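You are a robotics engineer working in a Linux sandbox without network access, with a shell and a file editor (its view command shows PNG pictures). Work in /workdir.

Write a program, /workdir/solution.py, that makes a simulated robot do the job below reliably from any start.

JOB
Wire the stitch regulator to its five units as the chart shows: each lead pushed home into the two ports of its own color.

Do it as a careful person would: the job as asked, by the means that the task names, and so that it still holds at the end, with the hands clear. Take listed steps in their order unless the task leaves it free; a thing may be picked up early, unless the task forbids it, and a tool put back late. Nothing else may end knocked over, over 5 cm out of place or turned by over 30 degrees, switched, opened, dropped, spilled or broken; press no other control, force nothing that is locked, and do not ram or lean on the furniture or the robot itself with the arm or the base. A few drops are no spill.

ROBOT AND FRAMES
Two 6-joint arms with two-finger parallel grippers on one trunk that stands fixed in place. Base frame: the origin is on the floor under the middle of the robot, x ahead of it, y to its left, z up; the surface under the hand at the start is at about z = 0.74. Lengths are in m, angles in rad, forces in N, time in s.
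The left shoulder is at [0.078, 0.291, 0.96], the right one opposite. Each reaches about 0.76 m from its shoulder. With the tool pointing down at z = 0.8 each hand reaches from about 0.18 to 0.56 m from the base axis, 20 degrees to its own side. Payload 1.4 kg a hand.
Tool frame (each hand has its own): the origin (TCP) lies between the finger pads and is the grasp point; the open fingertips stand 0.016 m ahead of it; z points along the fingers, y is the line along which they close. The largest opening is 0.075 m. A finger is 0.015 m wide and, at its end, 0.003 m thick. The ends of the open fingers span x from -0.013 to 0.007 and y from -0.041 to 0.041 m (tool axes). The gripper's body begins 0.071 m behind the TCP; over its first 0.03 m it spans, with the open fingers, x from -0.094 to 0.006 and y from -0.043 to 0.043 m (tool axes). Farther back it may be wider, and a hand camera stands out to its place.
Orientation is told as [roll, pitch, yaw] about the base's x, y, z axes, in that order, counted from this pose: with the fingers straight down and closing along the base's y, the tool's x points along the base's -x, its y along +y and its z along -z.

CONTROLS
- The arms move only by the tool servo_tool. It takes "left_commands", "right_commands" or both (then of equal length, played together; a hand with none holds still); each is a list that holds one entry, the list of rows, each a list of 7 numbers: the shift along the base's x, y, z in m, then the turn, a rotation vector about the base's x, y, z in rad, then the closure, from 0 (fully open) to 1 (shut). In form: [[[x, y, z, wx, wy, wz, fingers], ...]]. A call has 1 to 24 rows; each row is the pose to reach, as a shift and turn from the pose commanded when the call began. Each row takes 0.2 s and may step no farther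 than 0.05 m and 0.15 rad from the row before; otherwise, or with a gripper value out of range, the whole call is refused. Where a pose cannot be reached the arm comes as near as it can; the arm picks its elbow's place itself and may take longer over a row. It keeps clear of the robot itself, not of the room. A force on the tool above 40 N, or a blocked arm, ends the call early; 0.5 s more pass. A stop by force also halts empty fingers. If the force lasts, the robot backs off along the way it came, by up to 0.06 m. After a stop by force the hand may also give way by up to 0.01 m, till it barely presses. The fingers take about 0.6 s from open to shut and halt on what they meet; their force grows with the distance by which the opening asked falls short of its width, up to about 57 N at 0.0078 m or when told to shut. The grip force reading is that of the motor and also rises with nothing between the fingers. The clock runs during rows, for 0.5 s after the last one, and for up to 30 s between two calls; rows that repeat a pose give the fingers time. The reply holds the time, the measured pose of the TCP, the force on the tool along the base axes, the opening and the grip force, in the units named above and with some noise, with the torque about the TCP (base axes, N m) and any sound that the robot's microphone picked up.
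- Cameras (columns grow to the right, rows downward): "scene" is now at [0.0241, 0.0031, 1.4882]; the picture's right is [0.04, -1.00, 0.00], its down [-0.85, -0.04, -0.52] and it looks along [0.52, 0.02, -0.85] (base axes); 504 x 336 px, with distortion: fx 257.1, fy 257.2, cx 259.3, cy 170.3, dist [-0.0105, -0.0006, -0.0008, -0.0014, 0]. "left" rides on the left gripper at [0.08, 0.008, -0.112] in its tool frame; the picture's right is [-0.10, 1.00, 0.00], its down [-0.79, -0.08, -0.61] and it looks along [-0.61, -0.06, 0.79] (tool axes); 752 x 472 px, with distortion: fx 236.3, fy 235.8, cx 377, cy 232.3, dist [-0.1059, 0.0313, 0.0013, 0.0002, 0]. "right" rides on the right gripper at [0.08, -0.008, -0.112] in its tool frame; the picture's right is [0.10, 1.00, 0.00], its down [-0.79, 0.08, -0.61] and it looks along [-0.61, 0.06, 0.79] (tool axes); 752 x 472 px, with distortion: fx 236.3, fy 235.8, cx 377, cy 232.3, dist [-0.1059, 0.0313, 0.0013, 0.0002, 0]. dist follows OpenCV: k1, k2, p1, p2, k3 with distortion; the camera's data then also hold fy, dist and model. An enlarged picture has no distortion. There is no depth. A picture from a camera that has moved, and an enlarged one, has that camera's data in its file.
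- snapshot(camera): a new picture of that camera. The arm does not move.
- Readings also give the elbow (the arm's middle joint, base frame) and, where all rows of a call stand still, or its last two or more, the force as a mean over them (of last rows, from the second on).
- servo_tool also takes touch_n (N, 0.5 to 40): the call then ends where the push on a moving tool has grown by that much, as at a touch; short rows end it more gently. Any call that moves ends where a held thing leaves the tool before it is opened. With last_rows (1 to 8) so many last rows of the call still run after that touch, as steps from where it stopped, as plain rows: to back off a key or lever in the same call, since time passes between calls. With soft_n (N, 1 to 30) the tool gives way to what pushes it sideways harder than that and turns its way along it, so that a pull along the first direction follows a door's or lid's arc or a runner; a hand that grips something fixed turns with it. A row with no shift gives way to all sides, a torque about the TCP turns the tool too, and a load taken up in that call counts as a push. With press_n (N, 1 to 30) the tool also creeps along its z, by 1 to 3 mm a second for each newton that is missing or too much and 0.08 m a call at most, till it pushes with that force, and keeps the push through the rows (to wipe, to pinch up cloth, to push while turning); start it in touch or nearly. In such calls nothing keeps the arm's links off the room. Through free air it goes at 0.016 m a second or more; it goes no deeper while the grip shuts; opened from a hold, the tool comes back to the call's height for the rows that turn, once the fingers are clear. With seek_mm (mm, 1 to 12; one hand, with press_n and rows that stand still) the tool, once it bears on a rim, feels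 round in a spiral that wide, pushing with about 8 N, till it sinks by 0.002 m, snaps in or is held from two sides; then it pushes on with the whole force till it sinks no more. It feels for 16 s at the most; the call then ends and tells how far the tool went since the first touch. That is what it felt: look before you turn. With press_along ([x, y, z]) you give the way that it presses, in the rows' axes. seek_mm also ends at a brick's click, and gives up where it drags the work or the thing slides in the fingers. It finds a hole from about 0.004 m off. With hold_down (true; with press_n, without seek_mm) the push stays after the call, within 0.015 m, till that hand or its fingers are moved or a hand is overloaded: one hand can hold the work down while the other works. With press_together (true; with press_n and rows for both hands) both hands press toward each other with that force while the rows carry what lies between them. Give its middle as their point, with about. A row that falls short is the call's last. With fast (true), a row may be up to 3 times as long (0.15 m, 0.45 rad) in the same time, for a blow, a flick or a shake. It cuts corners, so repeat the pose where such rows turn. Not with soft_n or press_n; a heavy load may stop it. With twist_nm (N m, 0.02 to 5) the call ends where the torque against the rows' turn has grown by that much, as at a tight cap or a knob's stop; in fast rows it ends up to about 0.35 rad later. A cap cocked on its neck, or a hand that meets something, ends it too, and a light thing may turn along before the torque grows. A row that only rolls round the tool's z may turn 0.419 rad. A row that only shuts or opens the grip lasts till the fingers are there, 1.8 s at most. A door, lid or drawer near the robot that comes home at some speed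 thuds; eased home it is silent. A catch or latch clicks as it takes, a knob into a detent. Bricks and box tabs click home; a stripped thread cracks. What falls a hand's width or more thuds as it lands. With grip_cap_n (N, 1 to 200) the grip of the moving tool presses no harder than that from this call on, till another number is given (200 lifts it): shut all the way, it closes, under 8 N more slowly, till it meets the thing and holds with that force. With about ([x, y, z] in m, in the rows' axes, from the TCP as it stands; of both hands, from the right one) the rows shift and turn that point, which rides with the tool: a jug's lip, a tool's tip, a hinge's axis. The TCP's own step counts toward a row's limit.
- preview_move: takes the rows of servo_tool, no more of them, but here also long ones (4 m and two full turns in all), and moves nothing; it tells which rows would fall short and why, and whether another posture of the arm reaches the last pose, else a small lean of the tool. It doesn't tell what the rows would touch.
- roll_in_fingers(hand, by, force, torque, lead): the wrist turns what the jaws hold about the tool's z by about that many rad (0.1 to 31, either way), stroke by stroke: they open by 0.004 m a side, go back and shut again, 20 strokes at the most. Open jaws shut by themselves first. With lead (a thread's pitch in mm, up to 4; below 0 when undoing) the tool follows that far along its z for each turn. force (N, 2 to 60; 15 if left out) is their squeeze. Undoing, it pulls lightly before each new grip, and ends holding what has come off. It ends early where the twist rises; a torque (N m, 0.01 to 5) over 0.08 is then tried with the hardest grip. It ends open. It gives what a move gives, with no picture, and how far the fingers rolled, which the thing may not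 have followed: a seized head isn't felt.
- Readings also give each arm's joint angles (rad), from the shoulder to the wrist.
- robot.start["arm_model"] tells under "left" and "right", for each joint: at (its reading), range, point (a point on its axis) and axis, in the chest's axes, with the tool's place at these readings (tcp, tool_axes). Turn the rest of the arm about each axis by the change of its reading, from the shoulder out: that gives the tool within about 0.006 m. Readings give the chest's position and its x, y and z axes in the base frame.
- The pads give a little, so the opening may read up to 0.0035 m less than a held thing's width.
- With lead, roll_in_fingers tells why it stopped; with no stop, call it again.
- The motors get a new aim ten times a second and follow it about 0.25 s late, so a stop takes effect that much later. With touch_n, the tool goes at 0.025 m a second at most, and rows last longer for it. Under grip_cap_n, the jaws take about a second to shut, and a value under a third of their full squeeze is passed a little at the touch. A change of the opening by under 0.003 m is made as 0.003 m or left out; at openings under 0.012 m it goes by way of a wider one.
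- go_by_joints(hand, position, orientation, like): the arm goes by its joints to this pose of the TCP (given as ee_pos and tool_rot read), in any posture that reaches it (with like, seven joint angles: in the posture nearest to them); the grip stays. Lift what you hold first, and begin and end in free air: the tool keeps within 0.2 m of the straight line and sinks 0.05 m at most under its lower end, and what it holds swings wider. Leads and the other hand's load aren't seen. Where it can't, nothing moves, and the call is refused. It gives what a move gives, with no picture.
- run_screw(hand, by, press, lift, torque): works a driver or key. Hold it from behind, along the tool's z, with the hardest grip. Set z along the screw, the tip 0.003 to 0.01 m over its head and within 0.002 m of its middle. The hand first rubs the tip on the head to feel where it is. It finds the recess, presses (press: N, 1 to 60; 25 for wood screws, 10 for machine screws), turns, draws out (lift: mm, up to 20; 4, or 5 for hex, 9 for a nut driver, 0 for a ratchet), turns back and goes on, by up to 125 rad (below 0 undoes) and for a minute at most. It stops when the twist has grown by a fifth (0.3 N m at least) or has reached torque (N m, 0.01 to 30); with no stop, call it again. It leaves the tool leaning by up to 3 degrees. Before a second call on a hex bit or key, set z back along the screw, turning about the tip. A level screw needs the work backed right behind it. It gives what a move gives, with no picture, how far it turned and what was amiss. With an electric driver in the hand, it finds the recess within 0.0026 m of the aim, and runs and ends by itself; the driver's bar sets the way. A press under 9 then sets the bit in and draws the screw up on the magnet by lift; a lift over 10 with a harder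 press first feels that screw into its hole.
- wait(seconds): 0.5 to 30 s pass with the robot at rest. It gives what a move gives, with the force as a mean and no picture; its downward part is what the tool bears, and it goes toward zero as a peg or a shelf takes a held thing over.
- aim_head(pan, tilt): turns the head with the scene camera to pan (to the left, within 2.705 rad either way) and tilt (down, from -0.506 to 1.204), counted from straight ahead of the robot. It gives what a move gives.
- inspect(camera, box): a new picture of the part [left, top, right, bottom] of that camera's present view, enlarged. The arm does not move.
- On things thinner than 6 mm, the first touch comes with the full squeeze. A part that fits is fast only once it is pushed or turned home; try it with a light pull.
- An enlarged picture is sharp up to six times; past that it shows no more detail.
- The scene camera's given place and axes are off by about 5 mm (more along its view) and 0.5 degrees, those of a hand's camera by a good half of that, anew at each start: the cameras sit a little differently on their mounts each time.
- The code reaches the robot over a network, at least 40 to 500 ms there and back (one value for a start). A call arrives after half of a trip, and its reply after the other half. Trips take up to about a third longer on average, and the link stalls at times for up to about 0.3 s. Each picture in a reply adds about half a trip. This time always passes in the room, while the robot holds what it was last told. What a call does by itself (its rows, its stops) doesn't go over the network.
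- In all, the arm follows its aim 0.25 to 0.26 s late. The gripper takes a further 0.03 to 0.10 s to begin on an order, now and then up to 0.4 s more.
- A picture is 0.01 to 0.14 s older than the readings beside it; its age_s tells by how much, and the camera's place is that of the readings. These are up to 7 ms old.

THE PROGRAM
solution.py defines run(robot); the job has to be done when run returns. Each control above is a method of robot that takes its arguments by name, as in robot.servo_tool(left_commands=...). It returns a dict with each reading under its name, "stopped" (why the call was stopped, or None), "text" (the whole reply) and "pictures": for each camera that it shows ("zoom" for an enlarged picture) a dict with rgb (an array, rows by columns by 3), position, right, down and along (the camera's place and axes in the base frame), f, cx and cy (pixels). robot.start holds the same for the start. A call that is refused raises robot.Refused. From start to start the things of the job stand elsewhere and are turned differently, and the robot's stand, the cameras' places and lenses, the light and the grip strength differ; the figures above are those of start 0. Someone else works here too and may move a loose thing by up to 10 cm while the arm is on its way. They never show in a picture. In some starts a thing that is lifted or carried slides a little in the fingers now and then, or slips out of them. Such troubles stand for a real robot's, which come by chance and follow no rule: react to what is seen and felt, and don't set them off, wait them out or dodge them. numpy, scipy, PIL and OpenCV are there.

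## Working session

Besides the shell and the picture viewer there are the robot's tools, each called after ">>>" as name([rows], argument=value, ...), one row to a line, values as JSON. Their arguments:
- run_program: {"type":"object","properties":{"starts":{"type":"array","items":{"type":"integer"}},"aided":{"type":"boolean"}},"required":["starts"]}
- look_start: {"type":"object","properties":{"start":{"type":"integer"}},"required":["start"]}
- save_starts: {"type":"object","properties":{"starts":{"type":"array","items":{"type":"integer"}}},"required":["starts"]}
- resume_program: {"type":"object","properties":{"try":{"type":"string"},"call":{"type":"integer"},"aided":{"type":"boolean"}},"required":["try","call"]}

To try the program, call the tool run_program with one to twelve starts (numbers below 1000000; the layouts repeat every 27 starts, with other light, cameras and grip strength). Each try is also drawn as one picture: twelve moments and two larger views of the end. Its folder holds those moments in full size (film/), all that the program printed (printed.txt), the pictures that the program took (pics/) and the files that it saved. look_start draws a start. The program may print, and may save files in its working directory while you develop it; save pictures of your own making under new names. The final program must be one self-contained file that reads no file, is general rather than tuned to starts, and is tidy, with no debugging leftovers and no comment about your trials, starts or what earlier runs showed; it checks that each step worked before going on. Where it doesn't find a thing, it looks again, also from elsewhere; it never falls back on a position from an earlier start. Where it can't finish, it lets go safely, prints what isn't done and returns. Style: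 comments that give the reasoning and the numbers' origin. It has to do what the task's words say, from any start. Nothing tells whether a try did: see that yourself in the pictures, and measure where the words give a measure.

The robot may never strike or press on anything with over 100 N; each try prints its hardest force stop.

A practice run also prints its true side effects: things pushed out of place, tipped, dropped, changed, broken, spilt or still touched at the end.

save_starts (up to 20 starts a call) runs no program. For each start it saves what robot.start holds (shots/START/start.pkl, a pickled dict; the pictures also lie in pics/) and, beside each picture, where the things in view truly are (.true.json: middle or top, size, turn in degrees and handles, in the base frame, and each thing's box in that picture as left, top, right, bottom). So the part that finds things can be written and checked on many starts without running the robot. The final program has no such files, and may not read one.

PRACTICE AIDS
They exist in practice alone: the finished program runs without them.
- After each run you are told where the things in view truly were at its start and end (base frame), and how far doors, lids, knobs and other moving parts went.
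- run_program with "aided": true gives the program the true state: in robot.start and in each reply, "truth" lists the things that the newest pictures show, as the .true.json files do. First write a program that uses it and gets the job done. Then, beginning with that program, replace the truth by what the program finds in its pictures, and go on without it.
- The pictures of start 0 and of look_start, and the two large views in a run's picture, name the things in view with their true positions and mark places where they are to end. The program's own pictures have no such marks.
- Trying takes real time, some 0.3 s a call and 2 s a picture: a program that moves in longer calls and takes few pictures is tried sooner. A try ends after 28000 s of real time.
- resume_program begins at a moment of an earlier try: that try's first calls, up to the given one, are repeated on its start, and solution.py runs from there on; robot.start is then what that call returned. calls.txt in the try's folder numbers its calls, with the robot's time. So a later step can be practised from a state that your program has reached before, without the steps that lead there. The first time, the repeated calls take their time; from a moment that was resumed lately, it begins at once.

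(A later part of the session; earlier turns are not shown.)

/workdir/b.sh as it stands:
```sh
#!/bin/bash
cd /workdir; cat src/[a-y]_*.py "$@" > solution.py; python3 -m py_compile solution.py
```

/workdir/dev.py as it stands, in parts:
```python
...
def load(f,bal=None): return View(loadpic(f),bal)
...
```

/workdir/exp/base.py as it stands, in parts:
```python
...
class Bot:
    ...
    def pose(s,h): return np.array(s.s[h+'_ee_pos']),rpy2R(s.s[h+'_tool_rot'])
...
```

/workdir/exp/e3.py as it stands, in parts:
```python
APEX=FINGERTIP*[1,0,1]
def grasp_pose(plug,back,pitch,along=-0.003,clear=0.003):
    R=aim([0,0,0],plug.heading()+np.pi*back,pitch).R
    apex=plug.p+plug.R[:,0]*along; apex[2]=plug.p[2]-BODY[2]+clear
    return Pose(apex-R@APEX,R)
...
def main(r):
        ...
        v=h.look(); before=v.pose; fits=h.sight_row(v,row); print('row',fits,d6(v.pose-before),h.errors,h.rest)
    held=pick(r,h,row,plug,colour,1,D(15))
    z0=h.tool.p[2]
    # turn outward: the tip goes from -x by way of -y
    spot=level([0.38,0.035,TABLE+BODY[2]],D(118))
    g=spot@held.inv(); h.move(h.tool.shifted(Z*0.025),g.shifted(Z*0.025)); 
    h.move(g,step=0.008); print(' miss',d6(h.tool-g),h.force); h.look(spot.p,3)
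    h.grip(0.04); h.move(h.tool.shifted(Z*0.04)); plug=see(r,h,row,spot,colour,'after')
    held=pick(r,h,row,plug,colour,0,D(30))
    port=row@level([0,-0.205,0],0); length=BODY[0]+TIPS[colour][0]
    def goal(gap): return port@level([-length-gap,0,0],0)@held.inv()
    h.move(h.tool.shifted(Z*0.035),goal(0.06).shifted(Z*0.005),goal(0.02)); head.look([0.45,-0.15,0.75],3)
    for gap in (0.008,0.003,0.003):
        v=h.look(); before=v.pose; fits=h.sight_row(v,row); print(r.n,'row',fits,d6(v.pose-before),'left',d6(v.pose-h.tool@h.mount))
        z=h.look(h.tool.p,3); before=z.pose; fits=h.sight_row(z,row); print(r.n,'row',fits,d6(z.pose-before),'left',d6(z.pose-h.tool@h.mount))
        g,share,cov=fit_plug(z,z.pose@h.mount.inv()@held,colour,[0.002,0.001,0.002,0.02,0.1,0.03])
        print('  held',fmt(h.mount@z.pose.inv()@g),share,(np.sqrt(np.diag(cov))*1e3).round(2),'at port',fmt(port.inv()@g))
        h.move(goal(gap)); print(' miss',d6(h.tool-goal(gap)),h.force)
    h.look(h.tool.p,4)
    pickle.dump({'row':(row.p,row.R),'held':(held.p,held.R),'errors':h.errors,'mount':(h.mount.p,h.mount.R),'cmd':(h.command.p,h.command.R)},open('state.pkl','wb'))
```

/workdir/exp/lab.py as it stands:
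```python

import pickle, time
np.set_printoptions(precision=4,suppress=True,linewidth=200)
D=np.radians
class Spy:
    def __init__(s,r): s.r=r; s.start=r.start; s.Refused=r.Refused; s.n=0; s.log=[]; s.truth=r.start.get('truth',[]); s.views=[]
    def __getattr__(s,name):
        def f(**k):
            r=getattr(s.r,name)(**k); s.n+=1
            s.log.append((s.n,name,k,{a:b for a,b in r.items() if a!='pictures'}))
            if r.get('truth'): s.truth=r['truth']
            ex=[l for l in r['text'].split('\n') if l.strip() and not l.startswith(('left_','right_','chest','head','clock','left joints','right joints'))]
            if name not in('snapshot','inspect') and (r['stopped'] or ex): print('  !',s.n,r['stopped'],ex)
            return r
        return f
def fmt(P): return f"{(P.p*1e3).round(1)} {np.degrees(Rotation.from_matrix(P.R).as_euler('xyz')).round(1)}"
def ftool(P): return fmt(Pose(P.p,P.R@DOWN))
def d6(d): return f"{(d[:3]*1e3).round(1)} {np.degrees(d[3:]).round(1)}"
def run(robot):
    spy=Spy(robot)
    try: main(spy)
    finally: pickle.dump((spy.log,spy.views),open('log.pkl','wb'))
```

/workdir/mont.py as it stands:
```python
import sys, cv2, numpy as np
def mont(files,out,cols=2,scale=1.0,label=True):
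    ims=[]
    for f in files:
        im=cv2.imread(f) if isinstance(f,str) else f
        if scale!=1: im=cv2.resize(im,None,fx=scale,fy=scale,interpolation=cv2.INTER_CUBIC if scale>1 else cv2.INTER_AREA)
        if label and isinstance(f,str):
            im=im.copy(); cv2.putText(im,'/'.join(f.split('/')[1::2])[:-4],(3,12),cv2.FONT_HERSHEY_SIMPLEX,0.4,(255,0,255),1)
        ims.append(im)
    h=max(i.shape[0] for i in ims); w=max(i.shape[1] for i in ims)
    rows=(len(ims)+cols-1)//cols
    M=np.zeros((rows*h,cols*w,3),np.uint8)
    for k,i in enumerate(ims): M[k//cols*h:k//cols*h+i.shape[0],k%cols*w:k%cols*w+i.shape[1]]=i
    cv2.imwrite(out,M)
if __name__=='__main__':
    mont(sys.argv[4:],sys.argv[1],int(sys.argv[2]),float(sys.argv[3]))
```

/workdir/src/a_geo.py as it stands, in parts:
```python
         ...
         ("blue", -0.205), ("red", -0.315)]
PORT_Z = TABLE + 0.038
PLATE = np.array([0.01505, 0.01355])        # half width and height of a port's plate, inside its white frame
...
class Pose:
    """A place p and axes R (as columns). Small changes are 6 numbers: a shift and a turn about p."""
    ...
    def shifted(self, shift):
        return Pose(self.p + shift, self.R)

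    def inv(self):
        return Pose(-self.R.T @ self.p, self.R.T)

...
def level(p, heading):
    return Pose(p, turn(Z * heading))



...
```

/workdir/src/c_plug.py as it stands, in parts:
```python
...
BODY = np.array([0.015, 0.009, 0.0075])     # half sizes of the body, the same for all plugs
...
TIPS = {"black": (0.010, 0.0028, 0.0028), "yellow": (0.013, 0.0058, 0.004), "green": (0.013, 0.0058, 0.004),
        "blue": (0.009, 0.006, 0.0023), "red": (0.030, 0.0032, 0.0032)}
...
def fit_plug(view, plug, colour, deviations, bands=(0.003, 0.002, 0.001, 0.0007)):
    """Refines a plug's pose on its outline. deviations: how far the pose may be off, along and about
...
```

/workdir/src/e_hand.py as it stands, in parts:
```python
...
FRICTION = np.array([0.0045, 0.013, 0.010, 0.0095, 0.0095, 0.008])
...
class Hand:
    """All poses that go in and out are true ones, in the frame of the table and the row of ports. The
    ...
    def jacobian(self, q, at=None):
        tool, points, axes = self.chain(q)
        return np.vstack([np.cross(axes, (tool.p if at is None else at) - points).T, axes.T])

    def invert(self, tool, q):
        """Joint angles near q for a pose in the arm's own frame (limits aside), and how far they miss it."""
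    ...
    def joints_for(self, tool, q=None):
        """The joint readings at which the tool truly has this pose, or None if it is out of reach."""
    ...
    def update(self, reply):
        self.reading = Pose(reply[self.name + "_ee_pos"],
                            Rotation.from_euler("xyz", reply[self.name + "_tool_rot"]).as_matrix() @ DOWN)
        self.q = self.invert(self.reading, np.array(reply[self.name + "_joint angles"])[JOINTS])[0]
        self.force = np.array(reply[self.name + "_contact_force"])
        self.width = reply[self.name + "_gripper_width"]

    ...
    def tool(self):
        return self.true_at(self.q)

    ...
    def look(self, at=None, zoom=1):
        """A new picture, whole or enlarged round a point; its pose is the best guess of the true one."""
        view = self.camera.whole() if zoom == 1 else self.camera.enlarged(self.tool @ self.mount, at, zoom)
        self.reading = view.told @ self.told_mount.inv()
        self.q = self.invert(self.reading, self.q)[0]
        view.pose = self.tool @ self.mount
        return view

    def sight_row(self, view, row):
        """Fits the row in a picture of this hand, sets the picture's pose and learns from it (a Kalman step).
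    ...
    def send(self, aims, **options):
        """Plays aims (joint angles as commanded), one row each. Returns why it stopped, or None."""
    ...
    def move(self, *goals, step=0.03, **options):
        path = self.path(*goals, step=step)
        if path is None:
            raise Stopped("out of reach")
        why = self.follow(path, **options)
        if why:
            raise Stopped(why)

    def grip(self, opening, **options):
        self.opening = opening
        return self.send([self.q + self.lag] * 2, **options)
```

```bash
cd /workdir && head -14 runs/009_start0/printed.txt; tail -12 runs/009_start0/calls.txt | cut -c1-150; cd runs/009_start0/pics; python3 ../../../mont.py ../../../pics/m.png 2 1 $(ls *.png | tail -10 | sed -n '1p;8,10p')
```

```text
left [-2.2  1.4  1.2] [-0.3 -0.1 -0.1] [  5.5858  -3.729    7.4491 -15.3531  -4.0675   4.0794]
right [-0.8  0.4  0.2] [-0.3 -0.3  0.1] [-10.379   -5.5756   5.5142  -7.5376 -14.6727 -11.8754]
row [554.3  55.2 778. ] [ 0.   0.  -0.1] [ 0.     -0.     -0.0011  0.0047  0.0019 -0.0001]
[340.  -61.3 747.5] [  0.   0. 165.]
fingers [-1.  -1.  -2.2] [0. 0. 0.] 0.8522727272727273
row [ 0  3 13  0 12 15 16  6 16 16] [15.3  5.6 -0.2] [ 2.9 -2.1 -0.8] [-0.0048 -0.     -0.0085 -0.0327 -0.0235  0.0207  0.001   0.004   0.0019  0.0054  0.0059 -0.0014 -0.0008] [ 0.0004  0.0021 -0.0004 -0.0024 -0.001   0.0003]
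row [ 0  0 12  3  4 16 15 12 15  0] [ 2.3 -1.5  1. ] [-0.2  0.   0. ] [-0.0119 -0.0025 -0.0065 -0.0325 -0.026   0.0136  0.0009  0.0043  0.002   0.005   0.0064  0.0011 -0.0008] [-0.0009  0.0005 -0.0011  0.0009  0.0006 -0.0019]
row [ 0  0  0  0  4 16 16 16 11  6] [-0.4  2.2  1.2] [ 0.2 -0.1  0.1] [-0.0124 -0.0056 -0.0056 -0.035  -0.0276  0.0129  0.0009  0.0049  0.0039  0.0048  0.007   0.0023 -0.0007] [ 0.0027 -0.0012 -0.0008  0.001  -0.0009  0.0019]
18 hover plug 0.83 [343.  -59.7 747.5] [  0.   0. 165.] -> [343.2 -60.  745.9] [ -0.1  -0.  168.5] 0.98 sd [0.28 0.04 0.29 4.39 4.96 2.81] true [0.334, -0.068, 0.747] 168.0
20 low plug 0.83 [342.  -59.1 747.5] [  0.   0. 165.] -> [342.9 -59.8 746.1] [  0.2  -0.  168.4] 0.91 sd [0.25 0.03 0.22 3.49 4.9  2.06] true [0.334, -0.068, 0.747] 168.0
 miss [-1.6 -0.7 -1.1] [-0.3  0.2 -0.1] [-1.6 -0.1  2. ]
22 down plug 0.8 [342.4 -59.6 747.5] [  0.   0. 165.] -> [343.1 -60.  746.1] [  0.1  -0.  168.5] 0.92 sd [0.25 0.03 0.2  3.55 4.87 2.14] true [0.334, -0.068, 0.747] 168.0
 in hand [4.5 0.8 8.7] [179.7  14.8  -0.1]
 width 0.017 57.2 [0.3 1.  2.5] [-1.7 -0.5 -1.3] [-0.1  0.3  0.2]
41 55.6 s servo_tool
42 55.9 s inspect
43 56.3 s snapshot
44 57.0 s inspect
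45 58.4 s servo_tool
46 58.7 s snapshot
47 59.4 s inspect
48 60.8 s servo_tool
49 61.1 s snapshot
50 61.8 s inspect
51 63.2 s servo_tool
52 63.5 s inspect
```

View /workdir/pics/m.png

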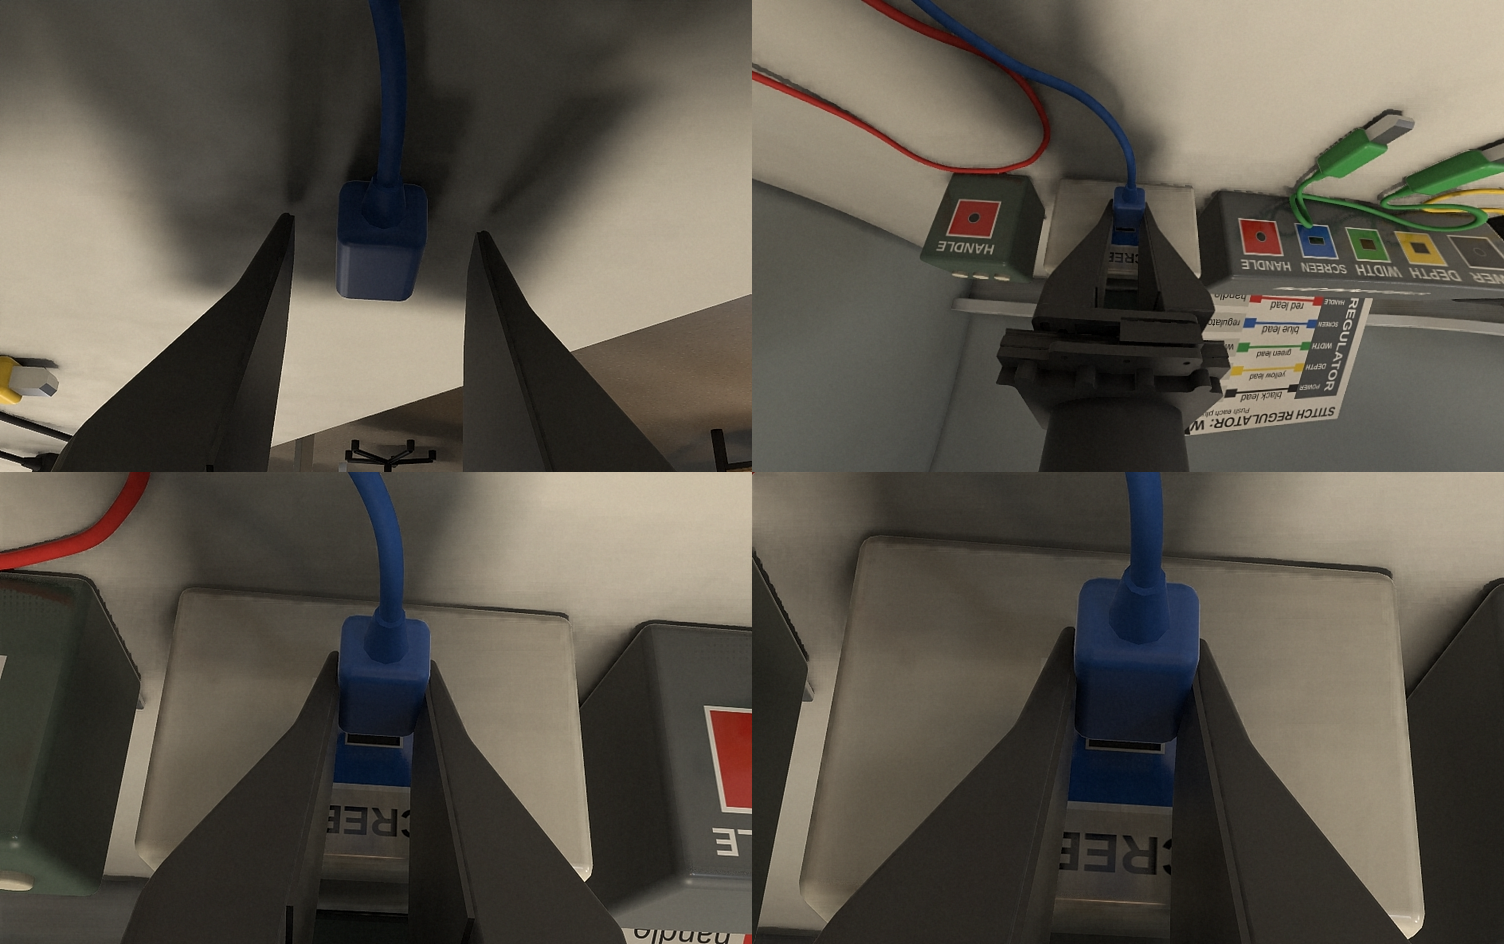

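```bash
cd /workdir && cat >> exp/lab.py <<'EOF'
def restore(r,run,name):
    S=pickle.load(open(f'/workdir/runs/{run}/state.pkl','rb'))
    model=r.start.get('arm_model') or pickle.load(open(f"/workdir/shots/{run.split('start')[1]}/start.pkl",'rb'))['arm_model']
    h=Hand(r,name,model[name]); h.errors=S['errors']; h.mount=Pose(*S['mount']); h.command=Pose(*S['cmd']); h.opening=0
    h.doubt=h.doubt*0.02
    return h,Pose(*S['row']),Pose(*S['held'])
EOF
cat > exp/e4.py <<'EOF'
def main(r):
    print([k for k in r.start])
    h,row,held=restore(r,'009_start0','right'); colour='blue'
    held=Pose([0.0018,0,0.010],held.R)
    port=row@level([0,-0.205,0],0)
    def rep(tag,look=True):
        s=f"{r.n} {tag} cmd-read {d6(h.command-h.reading)} F {h.force} T {h.reply['right_torque'] if hasattr(h,'reply') else ''} model {fmt(port.inv()@h.tool@held)}"
        if look:
            v=h.look(); keep=(h.errors,h.rest,h.sighted,h.doubt); fits=h.sight_row(v,row)
            s+=f" seen {fmt(port.inv()@v.pose@h.mount.inv()@held)}"
            if tag!='start': h.errors,h.rest,h.sighted,h.doubt=keep
        print(s)
    rep('start')
    for i in range(16):
        c=h.command.shifted(X*(0.002 if i<6 else 0.004))
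        why=h.send([h.invert(c,h.q)[0]]*3)
        rep(f'step{i}',i%2==1)
        if i%4==3: h.look(h.tool.p,4); print([ (t['centre'],t['yaw']) for t in r.truth if 'blue plug' in t['name']])
        if why or abs(h.force[0])>32: break
EOF
./b.sh exp/lab.py exp/e4.py
```

```text
(no output)
```

>>> resume_program(try="009_start0", call=51, aided=true)

```text
start 0: the program ran to its end; ended at 94 s after 29 calls; force stops 0; side effects: sr blue lead a is still touched; picture: runs/010_start0/film.png
truly, at the start (base frame, m): black lead middle [0.439, 0.34, 0.743]; black plug middle [0.357, 0.412, 0.747], turned 72.0 degrees; black plug middle [0.33, 0.332, 0.747], turned 72.0 degrees; yellow lead middle [0.517, 0.195, 0.743]; yellow plug middle [0.426, 0.207, 0.747], turned 121.0 degrees; yellow plug middle [0.47, 0.135, 0.747], turned 121.0 degrees; green lead middle [0.534, 0.041, 0.754]; green plug middle [0.492, 0.065, 0.747], turned 84.0 degrees; green plug middle [0.484, -0.018, 0.747], turned 84.0 degrees; blue lead middle [0.423, -0.13, 0.743]; blue plug middle [0.334, -0.068, 0.747], turned 78.0 degrees; blue plug middle [0.316, -0.15, 0.747], turned 78.0 degrees; red lead middle [0.494, -0.267, 0.743]; red plug middle [0.389, -0.3, 0.747], turned 126.0 degrees; red plug middle [0.439, -0.368, 0.747], turned 126.0 degrees
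truly, at the end (base frame, m): black lead middle [0.439, 0.34, 0.743]; black plug middle [0.357, 0.412, 0.747], turned 72.0 degrees; black plug middle [0.33, 0.332, 0.747], turned 72.0 degrees; yellow lead middle [0.517, 0.195, 0.743]; yellow plug middle [0.426, 0.207, 0.747], turned 121.0 degrees; yellow plug middle [0.47, 0.135, 0.747], turned 121.0 degrees; green lead middle [0.534, 0.041, 0.754]; green plug middle [0.492, 0.065, 0.747], turned 84.0 degrees; green plug middle [0.484, -0.018, 0.747], turned 84.0 degrees; blue lead middle [0.391, -0.221, 0.759]; blue plug middle [0.522, -0.155, 0.786], turned -89.0 degrees; blue plug middle [0.3, -0.145, 0.747], turned 15.0 degrees; red lead middle [0.494, -0.267, 0.743]; red plug middle [0.389, -0.3, 0.747], turned 126.0 degrees; red plug middle [0.439, -0.368, 0.747], turned 126.0 degrees; wiring chart middle [0.792, 0.095, 0.873], turned -101.0 degrees
   -0.5   0.4] [-0.1  0.3 -0.3]
5 step2 cmd-read [2.4 0.6 1.6] [-0.  -0.5 -0.1] F [-1.  -0.6 -0.8] T [-0.01, -0.02, -0.01] model [-22.6  -0.9   2.8] [ 0.1 -0.2 -0.5]
6 step3 cmd-read [4.2 0.9 1.3] [ 0.1 -0.6 -0.1] F [-4.  -1.1  0. ] T [0.03, -0.05, 0.0] model [-22.4  -1.3   3. ] [-0.  -0.1 -0.5] seen [-23.6   0.4   3.5] [-0.   0.2 -0.3]
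[([0.52, -0.155, 0.786], -90.0), ([0.3, -0.146, 0.747], 14.0)]
9 step4 cmd-read [6.3 1.3 0.9] [ 0.1 -0.8 -0.1] F [-4.4 -1.   0.7] T [0.04, -0.06, -0.04] model [-22.5  -1.7   3.4] [-0.1  0.1 -0.5]
10 step5 cmd-read [8.  1.8 0.8] [ 0.2 -1.1  0. ] F [-4.3 -2.4  0.6] T [0.03, -0.05, 0.0] model [-22.2  -2.2   3.4] [-0.2  0.4 -0.6] seen [-23.6   0.4   3.8] [-0.2  0.6 -0.3]
12 step6 cmd-read [11.6  2.2  1. ] [ 0.5 -2.  -0.1] F [-5.4 -0.6  0.8] T [-0.01, -0.09, -0.04] model [-22.   -2.6   3. ] [-0.4  1.3 -0.6]
13 step7 cmd-read [14.7  2.2  3.5] [ 0.7 -2.7 -0.2] F [-5.  -0.3 -0.1] T [-0.03, 0.04, -0.03] model [-21.2  -2.6   0.4] [-0.6  2.  -0.4] seen [-23.1   0.7   0.9] [-0.7  2.2 -0.2]
[([0.521, -0.154, 0.783], -90.0), ([0.3, -0.145, 0.747], 14.0)]
16 step8 cmd-read [18.2  2.2  3.4] [ 1.  -3.3 -0.2] F [-5.8 -1.2  1.5] T [-0.02, -0.1, -0.05] model [-20.8  -2.7   0.4] [-0.9  2.6 -0.4]
17 step9 cmd-read [21.2  2.2  3.1] [ 1.2 -4.1 -0.4] F [-8.1 -2.1  4.2] T [0.03, -0.09, -0.05] model [-19.9  -2.7   0.5] [-1.2  3.5 -0.3] seen [-22.1   0.3   1.4] [-1.2  3.7  0.1]
19 step10 cmd-read [24.6  2.6  2.9] [ 1.5 -4.6 -0.5] F [-9.3 -1.4  2.4] T [0.01, -0.06, -0.04] model [-19.3  -3.1   0.6] [-1.4  4.  -0.2]
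20 step11 cmd-read [28.   2.8  2.7] [ 1.6 -5.4 -0.5] F [-9.9 -0.4  2.9] T [0.03, -0.11, -0.06] model [-18.9  -3.3   0.6] [-1.5  4.8 -0.2] seen [-21.3   0.    1.9] [-1.5  5.1  0.3]
[([0.523, -0.155, 0.784], -89.0), ([0.3, -0.145, 0.747], 15.0)]
23 step12 cmd-read [31.6  2.9  2.4] [ 1.8 -6.2 -0.7] F [-10.   -1.5   5.4] T [-0.01, -0.12, -0.03] model [-18.6  -3.4   0.8] [-1.7  5.6 -0. ]
24 step13 cmd-read [35.3  2.9  2.1] [ 1.8 -6.9 -0.8] F [-11.8  -2.    4.9] T [0.01, -0.38, -0.07] model [-18.4  -3.4   1. ] [-1.7  6.3  0.2] seen [-21.3  -0.2   2.6] [-1.6  6.7  0.5]
26 step14 cmd-read [39.4  3.1  1.8] [ 2.  -7.9 -0.8] F [-12.3  -1.3   4.5] T [0.08, -0.4, -0.02] model [-18.6  -3.6   1.1] [-1.9  7.3  0.1]
27 step15 cmd-read [43.6  3.2  1.5] [ 2.1 -8.7 -0.9] F [-14.3  -1.2   5.9] T [0.04, -0.44, -0.02] model [-18.9  -3.6   1.2] [-2.   8.1  0.2] seen [-22.3  -0.3   3.1] [-1.9  8.3  0.5]
[([0.522, -0.155, 0.786], -89.0), ([0.3, -0.145, 0.747], 15.0)]
```

```bash
cd /workdir && head -6 runs/010_start0/printed.txt; cat > an11.py <<'EOF'
from dev import *
class R0: pass
r=R0(); r.start=pickle.load(open('shots/0/start.pkl','rb'))
h=Hand(r,'right',r.start['arm_model']['right'])
S=pickle.load(open('runs/009_start0/state.pkl','rb')); h.command=Pose(*S['cmd'])
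L,_=pickle.load(open('runs/010_start0/log.pkl','rb'))
A=[];B=[]
for n,name,k,rep in L:
    if name!='servo_tool': continue
    h.command=h.command+np.array(k['right_commands'][0][-1][:6]); h.update(rep)
    tau=-h.jacobian(h.q).T@np.r_[h.force,rep['right_torque']]
    print(n,(h.lag*1e3).round(1),tau.round(2)); A.append(h.lag); B.append(tau)
A=np.array(A);B=np.array(B)
for j in range(6): print(j,np.polyfit(A[4:,j],B[4:,j],1))
print(L[-2][3]['text'])
EOF
python3 an11.py
```

```text
['stopped', 'text', 'clock', 'left_ee_pos', 'left_tool_rot', 'left_contact_force', 'left_torque', 'left_gripper_width', 'left_grasp_force', 'left_joint angles', 'left_elbow', 'right_ee_pos', 'right_tool_rot', 'right_contact_force', 'right_torque', 'right_gripper_width', 'right_grasp_force', 'right_joint angles', 'right_elbow', "right joints allow a turn about the tool's z of", 'chest position', 'chest axes', 'head pan, tilt', 'truth', 'pictures', 'arm_model']
0 start cmd-read [-0.6  0.9  4.2] [ 0.2 -0.8 -0.2] F [ 1.5  0.6 -0.9] T  model [-26.7  -0.5   0. ] [-0.3  0.  -0.4] seen [-26.5  -0.8   0. ] [-0.1  0.2 -0.3]
2 step0 cmd-read [1.4 0.9 4.4] [ 0.2 -0.9 -0.2] F [-0.9 -1.  -0.8] T [-0.01, -0.01, 0.02] model [-25.6  -1.2   0. ] [-0.1  0.2 -0.4]
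3 step1 cmd-read [2.9 1.1 4.1] [ 0.2 -0.8 -0.1] F [-2.5 -1.5 -1.2] T [0.0, -0.03, 0.08] model [-25.1  -1.4   0.3] [-0.1  0.1 -0.5] seen [-26.   -0.5   0.4] [-0.1  0.3 -0.3]
5 step2 cmd-read [2.4 0.6 1.6] [-0.  -0.5 -0.1] F [-1.  -0.6 -0.8] T [-0.01, -0.02, -0.01] model [-22.6  -0.9   2.8] [ 0.1 -0.2 -0.5]
6 step3 cmd-read [4.2 0.9 1.3] [ 0.1 -0.6 -0.1] F [-4.  -1.1  0. ] T [0.03, -0.05, 0.0] model [-22.4  -1.3   3. ] [-0.  -0.1 -0.5] seen [-23.6   0.4   3.5] [-0.   0.2 -0.3]
2 [  2.  -12.4   7.5 -10.    4.9   4.1] [ 0.3  -0.56 -0.66 -0.33 -0.1   0.07]
3 [ 0.8 -6.  -3.1 -4.3  2.8  1.6] [ 0.24 -1.   -1.37 -0.73 -0.07  0.13]
5 [ 0.8  0.5 -5.1 -3.1  4.2  0.8] [ 0.14 -0.54 -0.63 -0.31 -0.05  0.02]
6 [ -0.3   5.4 -11.7  -3.9   2.8   0.2] [-0.09 -0.62 -1.44 -0.9   0.03  0.03]
9 [ -1.1  11.3 -19.3  -5.6   2.3  -1. ] [-0.15 -0.33 -1.35 -0.91  0.04 -0.01]
10 [ -1.5  13.9 -21.7 -11.5   1.2  -3.1] [ 0.47 -0.45 -1.53 -1.02 -0.17  0.09]
12 [ -2.8  15.1 -19.2 -31.8   2.3  -3.4] [-0.48 -0.41 -1.59 -1.09  0.1  -0.  ]
13 [ -4.7  12.2 -21.5 -39.1   2.7  -3.4] [-0.56 -0.89 -1.81 -1.18  0.17  0.  ]
16 [ -7.4  15.8 -24.1 -52.2   1.1  -4.9] [-0.25 -0.18 -1.59 -1.19 -0.    0.02]
17 [ -9.1  15.7 -18.1 -73.6   1.8  -4.1] [-0.16  0.68 -1.68 -1.61 -0.03  0.04]
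19 [-10.8  21.1 -24.7 -81.9   1.3  -3.2] [-0.67 -0.34 -2.53 -1.98  0.17  0.02]
20 [-11.7  23.1 -23.9 -99.    3.1  -4.9] [-1.2  -0.09 -2.4  -1.97  0.34 -0.05]
23 [ -13.2   25.7  -23.9 -115.5    4.8   -4.2] [-0.73  1.01 -1.85 -1.96  0.11  0.04]
24 [ -14.2   30.5  -28.9 -126.8    8.6   -3.6] [-0.72  0.72 -2.37 -2.2   0.05  0.01]
26 [ -15.6   31.2  -25.2 -149.8    9.8   -6.8] [-1.17  0.54 -2.5  -2.27  0.27 -0.01]
27 [ -16.9   35.6  -29.9 -163.2   12.6   -7.5] [-1.51  0.92 -2.72 -2.65  0.33  0.  ]
0 [79.1715  0.1247]
1 [59.4677 -1.1453]
2 [104.4341   0.4471]
3 [10.6953 -0.8235]
4 [22.2655  0.0191]
5 [3.5519 0.0268]
taken
```

```bash
cd /workdir && cat > exp/e4.py <<'EOF'
KP=np.array([80,80,80,10,10,10.])
def main(r):
    h,row,held=restore(r,'009_start0','right'); colour='blue'
    held=Pose([0.0018,0,0.010],held.R)
    port=row@level([0,-0.205,0],0); length=BODY[0]+TIPS[colour][0]
    def goal(gap): return port@level([-length-gap,0,0],0)@held.inv()
    def rep(tag,look=True,learn=False):
        s=f"{r.n} {tag} F {h.force} lag {(h.lag*1e3).round()} model {fmt(port.inv()@h.tool@held)}"
        if look:
            v=h.look(); keep=(h.errors,h.rest,h.sighted,h.doubt); fits=h.sight_row(v,row)
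            s+=f" seen {fmt(port.inv()@v.pose@h.mount.inv()@held)}"
            if not learn: h.errors,h.rest,h.sighted,h.doubt=keep
        print(s)
    rep('start',True,True)
    h.move(goal(-0.003),step=0.001); rep('in',True,True)
    q=h.joints_for(goal(-0.005),h.q); lag=np.clip(h.lag,-FRICTION,FRICTION)
    per=h.jacobian(q,(goal(0)@held)(X*length))[:3].T@row.R[:,0]/KP; print(per)
    last=0
    for F in (3,6,9,12,15,18,21,24,27):
        why=h.send([q+lag+per*f for f in np.linspace(last,F,4)[1:]]); last=F
        rep(f'F{F}')
        print('    ',[ (t['centre'],t['yaw']) for t in r.truth if 'blue plug' in t['name']][0])
        if why: break
    z=h.look(h.tool.p,4)
    q=h.q; h.send([q+per*f for f in np.linspace(last,0,6)[1:]]); rep('relaxed',True,True)
    z=h.look(h.tool.p,6); g,share,cov=fit_plug(z,h.tool@held,colour,[0.002,0.001,0.002,0.02,0.1,0.03]); print('held',fmt(h.tool.inv()@g),'at port',fmt(port.inv()@g))
    h.grip(0.03); rep('open',True,True)
    z=h.look(h.tool.p,6); g,share,cov=fit_plug(z,g,colour,[0.002,0.001,0.002,0.02,0.1,0.03]); print('held',fmt(h.tool.inv()@g),'at port',fmt(port.inv()@g))
    h.move(h.tool.shifted([-0.01,0,0.03])); rep('up',True,True)
    z=h.look(g.p,6); g,share,cov=fit_plug(z,g,colour,[0.002,0.001,0.002,0.02,0.1,0.03]); print('at port',fmt(port.inv()@g))
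EOF
./b.sh exp/lab.py exp/e4.py
```

```text
(no output)
```

>>> resume_program(try="009_start0", call=51, aided=true)

```text
start 0: the program ran to its end; ended at 87 s after 23 calls; force stops 0; side effects: none; picture: runs/011_start0/film.png
truly, at the start (base frame, m): black lead middle [0.439, 0.34, 0.743]; black plug middle [0.357, 0.412, 0.747], turned 72.0 degrees; black plug middle [0.33, 0.332, 0.747], turned 72.0 degrees; yellow lead middle [0.517, 0.195, 0.743]; yellow plug middle [0.426, 0.207, 0.747], turned 121.0 degrees; yellow plug middle [0.47, 0.135, 0.747], turned 121.0 degrees; green lead middle [0.534, 0.041, 0.754]; green plug middle [0.492, 0.065, 0.747], turned 84.0 degrees; green plug middle [0.484, -0.018, 0.747], turned 84.0 degrees; blue lead middle [0.423, -0.13, 0.743]; blue plug middle [0.334, -0.068, 0.747], turned 78.0 degrees; blue plug middle [0.316, -0.15, 0.747], turned 78.0 degrees; red lead middle [0.494, -0.267, 0.743]; red plug middle [0.389, -0.3, 0.747], turned 126.0 degrees; red plug middle [0.439, -0.368, 0.747], turned 126.0 degrees
truly, at the end (base frame, m): black lead middle [0.439, 0.34, 0.743]; black plug middle [0.357, 0.412, 0.747], turned 72.0 degrees; black plug middle [0.33, 0.332, 0.747], turned 72.0 degrees; yellow lead middle [0.517, 0.195, 0.743]; yellow plug middle [0.426, 0.207, 0.747], turned 121.0 degrees; yellow plug middle [0.47, 0.135, 0.747], turned 121.0 degrees; green lead middle [0.534, 0.041, 0.754]; green plug middle [0.492, 0.065, 0.747], turned 84.0 degrees; green plug middle [0.484, -0.018, 0.747], turned 84.0 degrees; blue lead middle [0.393, -0.222, 0.753]; blue plug middle [0.524, -0.156, 0.782], turned -88.0 degrees; blue plug middle [0.3, -0.145, 0.747], turned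 17.0 degrees; red lead middle [0.494, -0.267, 0.743]; red plug middle [0.389, -0.3, 0.747], turned 126.0 degrees; red plug middle [0.439, -0.368, 0.747], turned 126.0 degrees; wiring chart middle [0.792, 0.095, 0.873], turned -101.0 degrees
0 start F [ 1.5  0.6 -0.9] lag [  3. -17.  16. -12.   5.   6.] model [-26.7  -0.5   0. ] [-0.3  0.  -0.4] seen [-26.5  -0.7  -0. ] [-0.1  0.2 -0.3]
2 in F [-5.6 -1.   2.3] lag [ -2.  12.  -7.  -4.  -9. -10.] model [-22.8  -2.   -0.5] [-0.2  0.6 -0.3] seen [-23.6   0.1   0.1] [-0.3  0.8 -0. ]
[-0.0019 -0.0021 -0.0045 -0.0232  0.0054  0.0002]
4 F3 F [-9.1 -1.6  1. ] lag [ -8.   8. -19. -86.   5.  -1.] model [-20.3  -1.5   0.6] [-0.4  0.3  0.2] seen [-22.2   0.1   0.1] [-0.4  0.5  0.4]
     ([0.522, -0.155, 0.782], -89.0)
6 F6 F [-7.  -0.9  0.7] lag [ -11.    1.  -32. -151.   21.   -1.] model [-18.8  -2.1   1. ] [-0.3  0.   0. ] seen [-21.4  -0.2   0.1] [-0.2  0.4  0.5]
     ([0.523, -0.155, 0.782], -89.0)
8 F9 F [-8.9 -0.4 -0.4] lag [ -15.   -5.  -46. -214.   37.   -1.] model [-17.2  -2.7   1.5] [-0.2 -0.3 -0.1] seen [-21.   -0.1   0. ] [-0.1  0.2  0.4]
     ([0.523, -0.155, 0.782], -89.0)
10 F12 F [-12.7  -1.1  -0.9] lag [ -19.  -12.  -59. -275.   52.   -0.] model [-15.   -3.1   2. ] [-0.1 -0.7 -0.3] seen [-19.5  -0.3  -0.1] [-0.  -0.1  0.4]
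     ([0.524, -0.155, 0.782], -89.0)
  ! 12 stopped in row 3 (right hand): the arm was blocked; the commanded pose is now the measured one ['stops so far: 1', 'stopped in row 3 (right hand): the arm was blocked; the commanded pose is now the measured one']
12 F15 F [-1.3  0.8  2.2] lag [0. 0. 0. 0. 0. 0.] model [-22.6  -2.5   0.8] [-0.2  1.1  0.2] seen [-23.7  -1.1   0.3] [-0.2  1.2  0.4]
     ([0.52, -0.156, 0.783], -89.0)
  ! 15 None ['stops so far: 1']
15 relaxed F [-3.2 -1.2 -0.9] lag [ 1. -3.  0. 18. -0. -2.] model [-18.7  -1.5   0.4] [0.1 0.2 0.1] seen [-19.6  -0.5   0.1] [0.  0.3 0.3]
held [ 1.5 -0.1 11.3] [ 177.5  -32.1 -178.7] at port [-18.6  -0.6  -0.9] [-0.9  2.6 -0.8]
  ! 18 None ['stops so far: 1']
18 open F [-0.6 -0.1  0.6] lag [ 1. -3.  0. 29. -1. -1.] model [-17.   -0.    1.1] [ 0.2 -0.3  0.3] seen [-17.4   0.1   0.8] [ 0.2 -0.2  0.3]
held [ 3.7 -1.2 10.5] [177.5 -28.9 178.5] at port [-18.7  -1.1  -0.6] [-2.2 -1.2  1.5]
  ! 21 None ['stops so far: 1']
21 up F [ 1.9 -0.4 -1.2] lag [  7. -19.  12.  48.  -7.   9.] model [-17.7  -0.9  32. ] [ 0.1 -2.3 -0.3] seen [-17.7  -2.6  31.8] [-0.  -2.2 -0.4]
at port [-18.   -1.1  -1.6] [-1.8 -2.6  1.9]
```

```bash
cd /workdir && cd runs/011_start0/pics; ls *.png | tr '\n' ' '; python3 ../../../mont.py ../../../pics/m.png 2 1 $(ls *zoom.png | tail -4); cd /workdir; python3 - <<'EOF'
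from dev import *
class R0: pass
r=R0(); r.start=pickle.load(open('shots/0/start.pkl','rb'))
h=Hand(r,'right',r.start['arm_model']['right'])
S=pickle.load(open('runs/009_start0/state.pkl','rb')); h.command=Pose(*S['cmd'])
L,_=pickle.load(open('runs/011_start0/log.pkl','rb'))
for n,name,k,rep in L:
    if name!='servo_tool' or n>12: continue
    for row in k['right_commands'][0][-3:]:
        d=(h.command+np.array(row[:6]))-h.reading; print('   ',n,np.linalg.norm(d[:3]).round(4),np.linalg.norm(d[3:]).round(3))
    h.command=h.command+np.array(k['right_commands'][0][-1][:6]); h.update(rep); d=h.command-h.reading; print(n,d,np.linalg.norm(d[:3]),rep['clock'])
print(L[11][3]['text'])
EOF
```

```text
064_right.png 066_right.png 069_right.png 071_right.png 073_right.png 076_right.png 078_right.png 079_zoom.png 082_right.png 083_zoom.png 085_right.png 086_zoom.png 089_right.png 090_zoom.png     2 0.3505 0.495
    2 0.3511 0.495
    2 0.3517 0.496
2 [ 0.0012  0.0008 -0.0035  0.0026  0.0037  0.0113] 0.0038273959837842697 65.9
    4 0.0133 0.043
    4 0.0212 0.073
    4 0.0295 0.103
4 [ 0.025   0.0037  0.0094  0.0277 -0.0927 -0.0094] 0.02692283181329069 67.9
    6 0.0354 0.128
    6 0.0439 0.158
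    6 0.0525 0.189
6 [ 0.0446  0.0057  0.0242  0.0426 -0.1766 -0.0218] 0.05110328083668768 70.2
    8 0.0597 0.214
    8 0.0684 0.244
    8 0.0771 0.275
8 [ 0.0633  0.007   0.0408  0.0578 -0.2593 -0.0365] 0.07558393161822978 72.2
    10 0.0843 0.299
    10 0.093 0.329
    10 0.1017 0.36
10 [ 0.08    0.0076  0.0589  0.0731 -0.3399 -0.0512] 0.09966968718126164 74.3
    12 0.1084 0.382
    12 0.1171 0.413
    12 0.1259 0.443
12 [ 0.1051  0.0067  0.0803  0.0939 -0.4608 -0.0788] 0.13241387204885527 76.9
clock: 76.9
left_ee_pos: [0.2427, 0.3017, 0.9864]
left_tool_rot: [-0.005, -0.03, 0.0]
left_contact_force: [-0.1, 0.0, -1.3]
left_torque: [0.01, 0.0, -0.03]
left_gripper_width: 0.075
left_grasp_force: 0.0
left_joint angles: [-0.012, -0.201, 0.0, 1.976, 1.337, 1.566, -0.012]
left_elbow: [0.0269, 0.3, 1.219]
right_ee_pos: [0.5209, -0.1551, 0.7943]
right_tool_rot: [-0.026, -0.506, 0.023]
right_contact_force: [-1.3, 0.8, 2.2]
right_torque: [0.0, 0.1, 0.02]
right_gripper_width: 0.017
right_grasp_force: 57.4
right_joint angles: [0.34, 0.723, 0.0, 1.635, 0.305, 1.749, 0.281]
right_elbow: [0.2441, -0.235, 1.158]
right joints allow a turn about the tool's z of: [1.745, -2.443]
chest position: [0.0001, -0.0002, 0.9599]
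chest axes: [[1.0, 0.0, 0.0], [0.0, 1.0, 0.0], [0.0, 0.0, 1.0]]
head pan, tilt: [-0.002, 0.949]
stops so far: 1
stopped in row 3 (right hand): the arm was blocked; the commanded pose is now the measured one
```

View /workdir/pics/m.png

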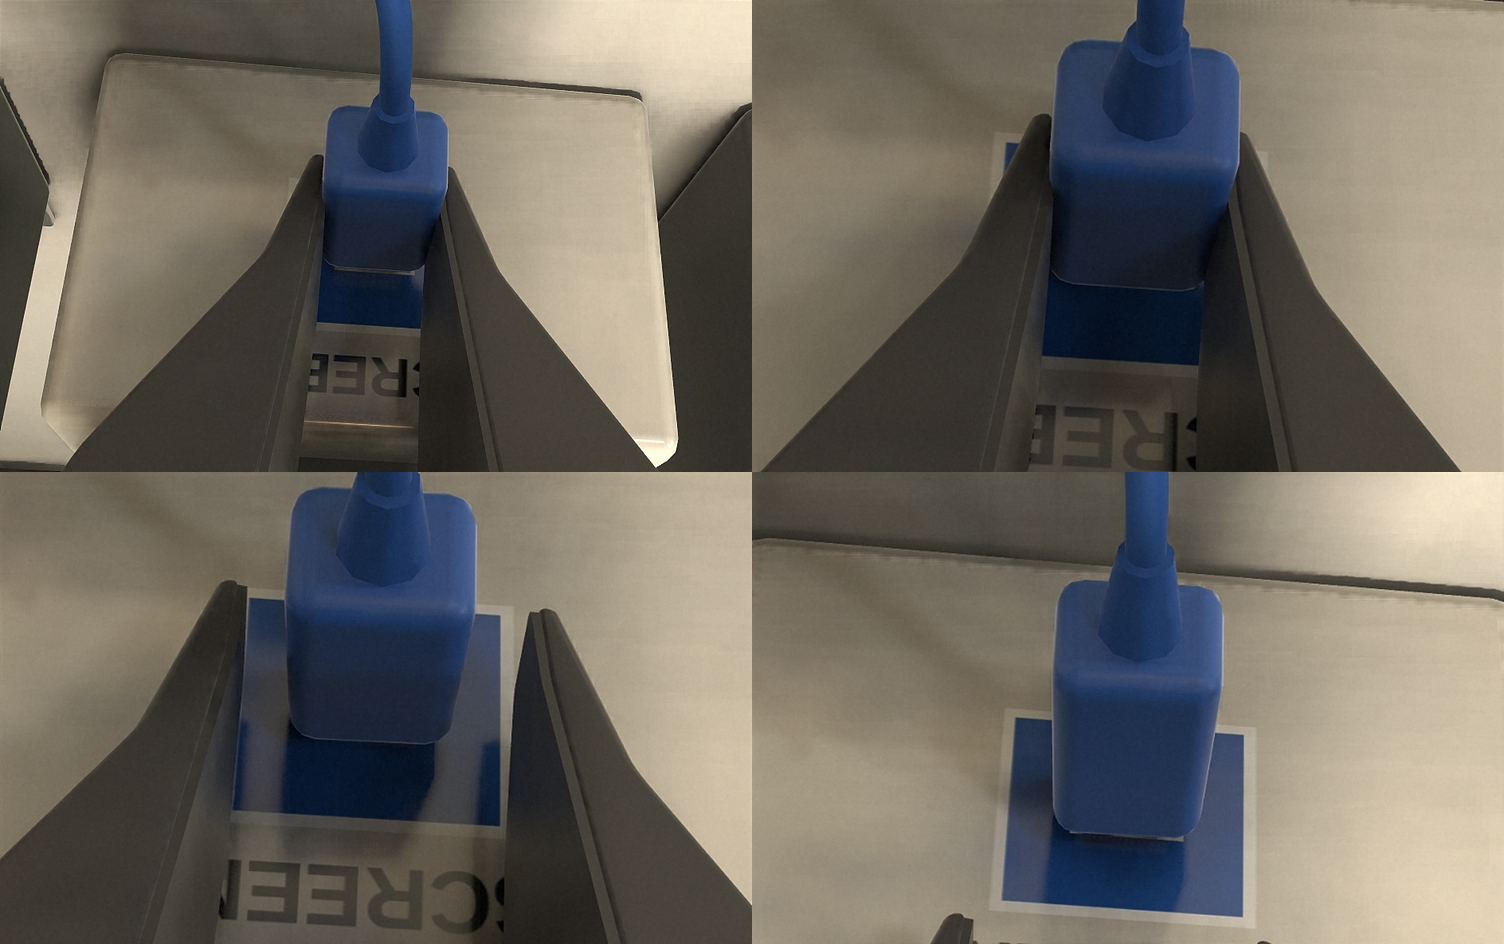

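```bash
cd /workdir && cat > exp/e4.py <<'EOF'
KP=np.array([80,80,80,10,10,10.])
def main(r):
    h,row,held=restore(r,'009_start0','right'); colour='blue'
    held=Pose([0.0018,0,0.010],held.R)
    port=row@level([0,-0.205,0],0); length=BODY[0]+TIPS[colour][0]
    def goal(gap): return port@level([-length-gap,0,0],0)@held.inv()
    def rep(tag,look=True,learn=False):
        s=f"{r.n} {tag} F {h.force} lag {(h.lag*1e3).round()} model {fmt(port.inv()@h.tool@held)}"
        if look:
            v=h.look(); keep=(h.errors,h.rest,h.sighted,h.doubt); fits=h.sight_row(v,row)
            s+=f" seen {fmt(port.inv()@v.pose@h.mount.inv()@held)}"
            if not learn: h.errors,h.rest,h.sighted,h.doubt=keep
        print(s, [ (t['centre'],t['yaw']) for t in r.truth if 'blue plug' in t['name']][0])
    rep('start',True,True)
    h.move(goal(-0.003),step=0.001); rep('in',True,True)
    q=h.joints_for(goal(-0.005),h.q); lag=np.clip(h.lag,-FRICTION,FRICTION)
    per=h.jacobian(q,(goal(0)@held)(X*length))[:3].T@row.R[:,0]/KP; print(per)
    h.send([q+lag+per*f for f in np.linspace(0,12,8)[1:]]); rep('F12')
    for F in (15,18,22):
        why=h.send([h.q+h.lag]*8,press_n=F,press_along=[1,0,0],hold_down=True)
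        rep(f'press{F}')
        if why: break
    z=h.look(h.tool.p,4)
EOF
./b.sh exp/lab.py exp/e4.py
```

```text
(no output)
```

>>> resume_program(try="009_start0", call=51, aided=true)

```text
start 0: the program ran to its end; ended at 79 s after 12 calls; force stops 0; side effects: sr blue lead a is still touched; picture: runs/012_start0/film.png
truly, at the start (base frame, m): black lead middle [0.439, 0.34, 0.743]; black plug middle [0.357, 0.412, 0.747], turned 72.0 degrees; black plug middle [0.33, 0.332, 0.747], turned 72.0 degrees; yellow lead middle [0.517, 0.195, 0.743]; yellow plug middle [0.426, 0.207, 0.747], turned 121.0 degrees; yellow plug middle [0.47, 0.135, 0.747], turned 121.0 degrees; green lead middle [0.534, 0.041, 0.754]; green plug middle [0.492, 0.065, 0.747], turned 84.0 degrees; green plug middle [0.484, -0.018, 0.747], turned 84.0 degrees; blue lead middle [0.423, -0.13, 0.743]; blue plug middle [0.334, -0.068, 0.747], turned 78.0 degrees; blue plug middle [0.316, -0.15, 0.747], turned 78.0 degrees; red lead middle [0.494, -0.267, 0.743]; red plug middle [0.389, -0.3, 0.747], turned 126.0 degrees; red plug middle [0.439, -0.368, 0.747], turned 126.0 degrees
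truly, at the end (base frame, m): black lead middle [0.439, 0.34, 0.743]; black plug middle [0.357, 0.412, 0.747], turned 72.0 degrees; black plug middle [0.33, 0.332, 0.747], turned 72.0 degrees; yellow lead middle [0.517, 0.195, 0.743]; yellow plug middle [0.426, 0.207, 0.747], turned 121.0 degrees; yellow plug middle [0.47, 0.135, 0.747], turned 121.0 degrees; green lead middle [0.534, 0.041, 0.754]; green plug middle [0.492, 0.065, 0.747], turned 84.0 degrees; green plug middle [0.484, -0.018, 0.747], turned 84.0 degrees; blue lead middle [0.392, -0.221, 0.757]; blue plug middle [0.523, -0.156, 0.785], turned -89.0 degrees; blue plug middle [0.3, -0.145, 0.747], turned 15.0 degrees; red lead middle [0.494, -0.267, 0.743]; red plug middle [0.389, -0.3, 0.747], turned 126.0 degrees; red plug middle [0.439, -0.368, 0.747], turned 126.0 degrees; wiring chart middle [0.792, 0.095, 0.873], turned -101.0 degrees
0 start F [ 1.5  0.6 -0.9] lag [  3. -17.  16. -12.   5.   6.] model [-26.7  -0.5   0. ] [-0.3  0.  -0.4] seen [-26.5  -0.7  -0. ] [-0.1  0.2 -0.3] ([0.518, -0.156, 0.782], -89.0)
2 in F [-5.6 -1.5  0.9] lag [ -3.  14. -10.  -2. -11. -11.] model [-23.   -1.4  -0.4] [-0.2  0.5 -0.3] seen [-23.7   0.4   0.1] [-0.3  0.6 -0. ] ([0.52, -0.154, 0.782], -89.0)
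[-0.0019 -0.0021 -0.0045 -0.0232  0.0054  0.0002]
4 F12 F [-14.4  -1.5  -0.4] lag [ -20.  -10.  -64. -269.   49.   -2.] model [-15.1  -2.9   1.8] [-0.1 -0.9 -0.3] seen [-19.6  -0.   -0.1] [-0.  -0.1  0.1] ([0.524, -0.155, 0.782], -89.0)
6 press15 F [-21.1  -2.9   4.4] lag [ -19.  -35.   -6. -334.   50.   -2.] model [-13.5  -3.    1.7] [-0.7  0.9 -0.4] seen [-18.7  -0.2   0.6] [-0.6  1.7  0.2] ([0.525, -0.155, 0.783], -89.0)
8 press18 F [-22.9  -3.7   5.3] lag [ -18.  -50.   32. -382.   52.    1.] model [-13.9  -3.4   1.9] [-1.2  2.3 -0.3] seen [-19.5  -0.5   1.2] [-1.   3.3  0.3] ([0.524, -0.155, 0.784], -89.0)
10 press22 F [-25.7  -3.1   6.9] lag [ -15.  -76.   94. -460.   63.    4.] model [-14.9  -3.8   2.1] [-1.5  4.8 -0.1] seen [-20.8  -0.8   2.1] [-1.3  5.7  0.5] ([0.523, -0.156, 0.785], -89.0)
```

```bash
cd /workdir && sed -i 's/PORT_Z = TABLE + 0.038/PORT_Z = TABLE + 0.042/' src/a_geo.py && python3 - <<'EOF'
s=open('exp/e3.py').read()
s=s.replace("def grasp_pose(plug,back,pitch,along=-0.003,clear=0.003):\n","def grasp_pose(plug,back,pitch,clear=0.003):\n    along=0.002 if back else -0.009\n")
s=s.replace("colour,0,D(30))","colour,0,D(35))")
a=s.index("    for gap in (0.008"); b=s.index("    pickle.dump({'row'")
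s=s[:a]+'''    for gap in (0.008,0.003):
        v=h.look(); before=v.pose; fits=h.sight_row(v,row); print(r.n,'row',fits,d6(v.pose-before))
        z=h.look(h.tool.p,5)
        g,share,cov=fit_plug(z,h.tool@held,colour,[0.002,0.001,0.002,0.02,0.1,0.03])
        print('  held',fmt(h.tool.inv()@g),share,(np.sqrt(np.diag(cov))*1e3).round(2),'at port',fmt(port.inv()@g))
        held=h.tool.inv()@g
        h.move(goal(gap)); print(' miss',d6(h.tool-goal(gap)),h.force)
'''+s[b:]+'''    print('SAVED at',r.n)
    def rep(tag,look=True,learn=False):
        s=f"{r.n} {tag} F {h.force} lag {(h.lag*1e3).round()} model {fmt(port.inv()@h.tool@held)}"
        if look:
            v=h.look(); keep=(h.errors,h.rest,h.sighted,h.doubt); fits=h.sight_row(v,row)
            s+=f" seen {fmt(port.inv()@v.pose@h.mount.inv()@held)}"
            if not learn: h.errors,h.rest,h.sighted,h.doubt=keep
        print(s, [ (t['centre'],t['yaw']) for t in r.truth if 'blue plug' in t['name']][0])
    rep('start',True,True)
    h.move(goal(-0.003),step=0.001); rep('in',True,True)
    q=h.joints_for(goal(-0.005),h.q); lag=np.clip(h.lag,-FRICTION,FRICTION)
    per=h.jacobian(q,(goal(0)@held)(X*length))[:3].T@row.R[:,0]/np.array([80,80,80,10,10,10.]); print(per)
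    last=0
    for F in (3,6,9,12):
        why=h.send([q+lag+per*f for f in np.linspace(last,F,4)[1:]]); last=F
        rep(f'F{F}')
    for F in (15,):
        why=h.send([h.q+h.lag]*8,press_n=F,press_along=[1,0,0],hold_down=True)
        rep(f'press{F}')
    z=h.look(h.tool.p,4)
'''
open('exp/e3.py','w').write(s)
EOF
./b.sh exp/lab.py exp/e3.py
```

```text
(no output)
```

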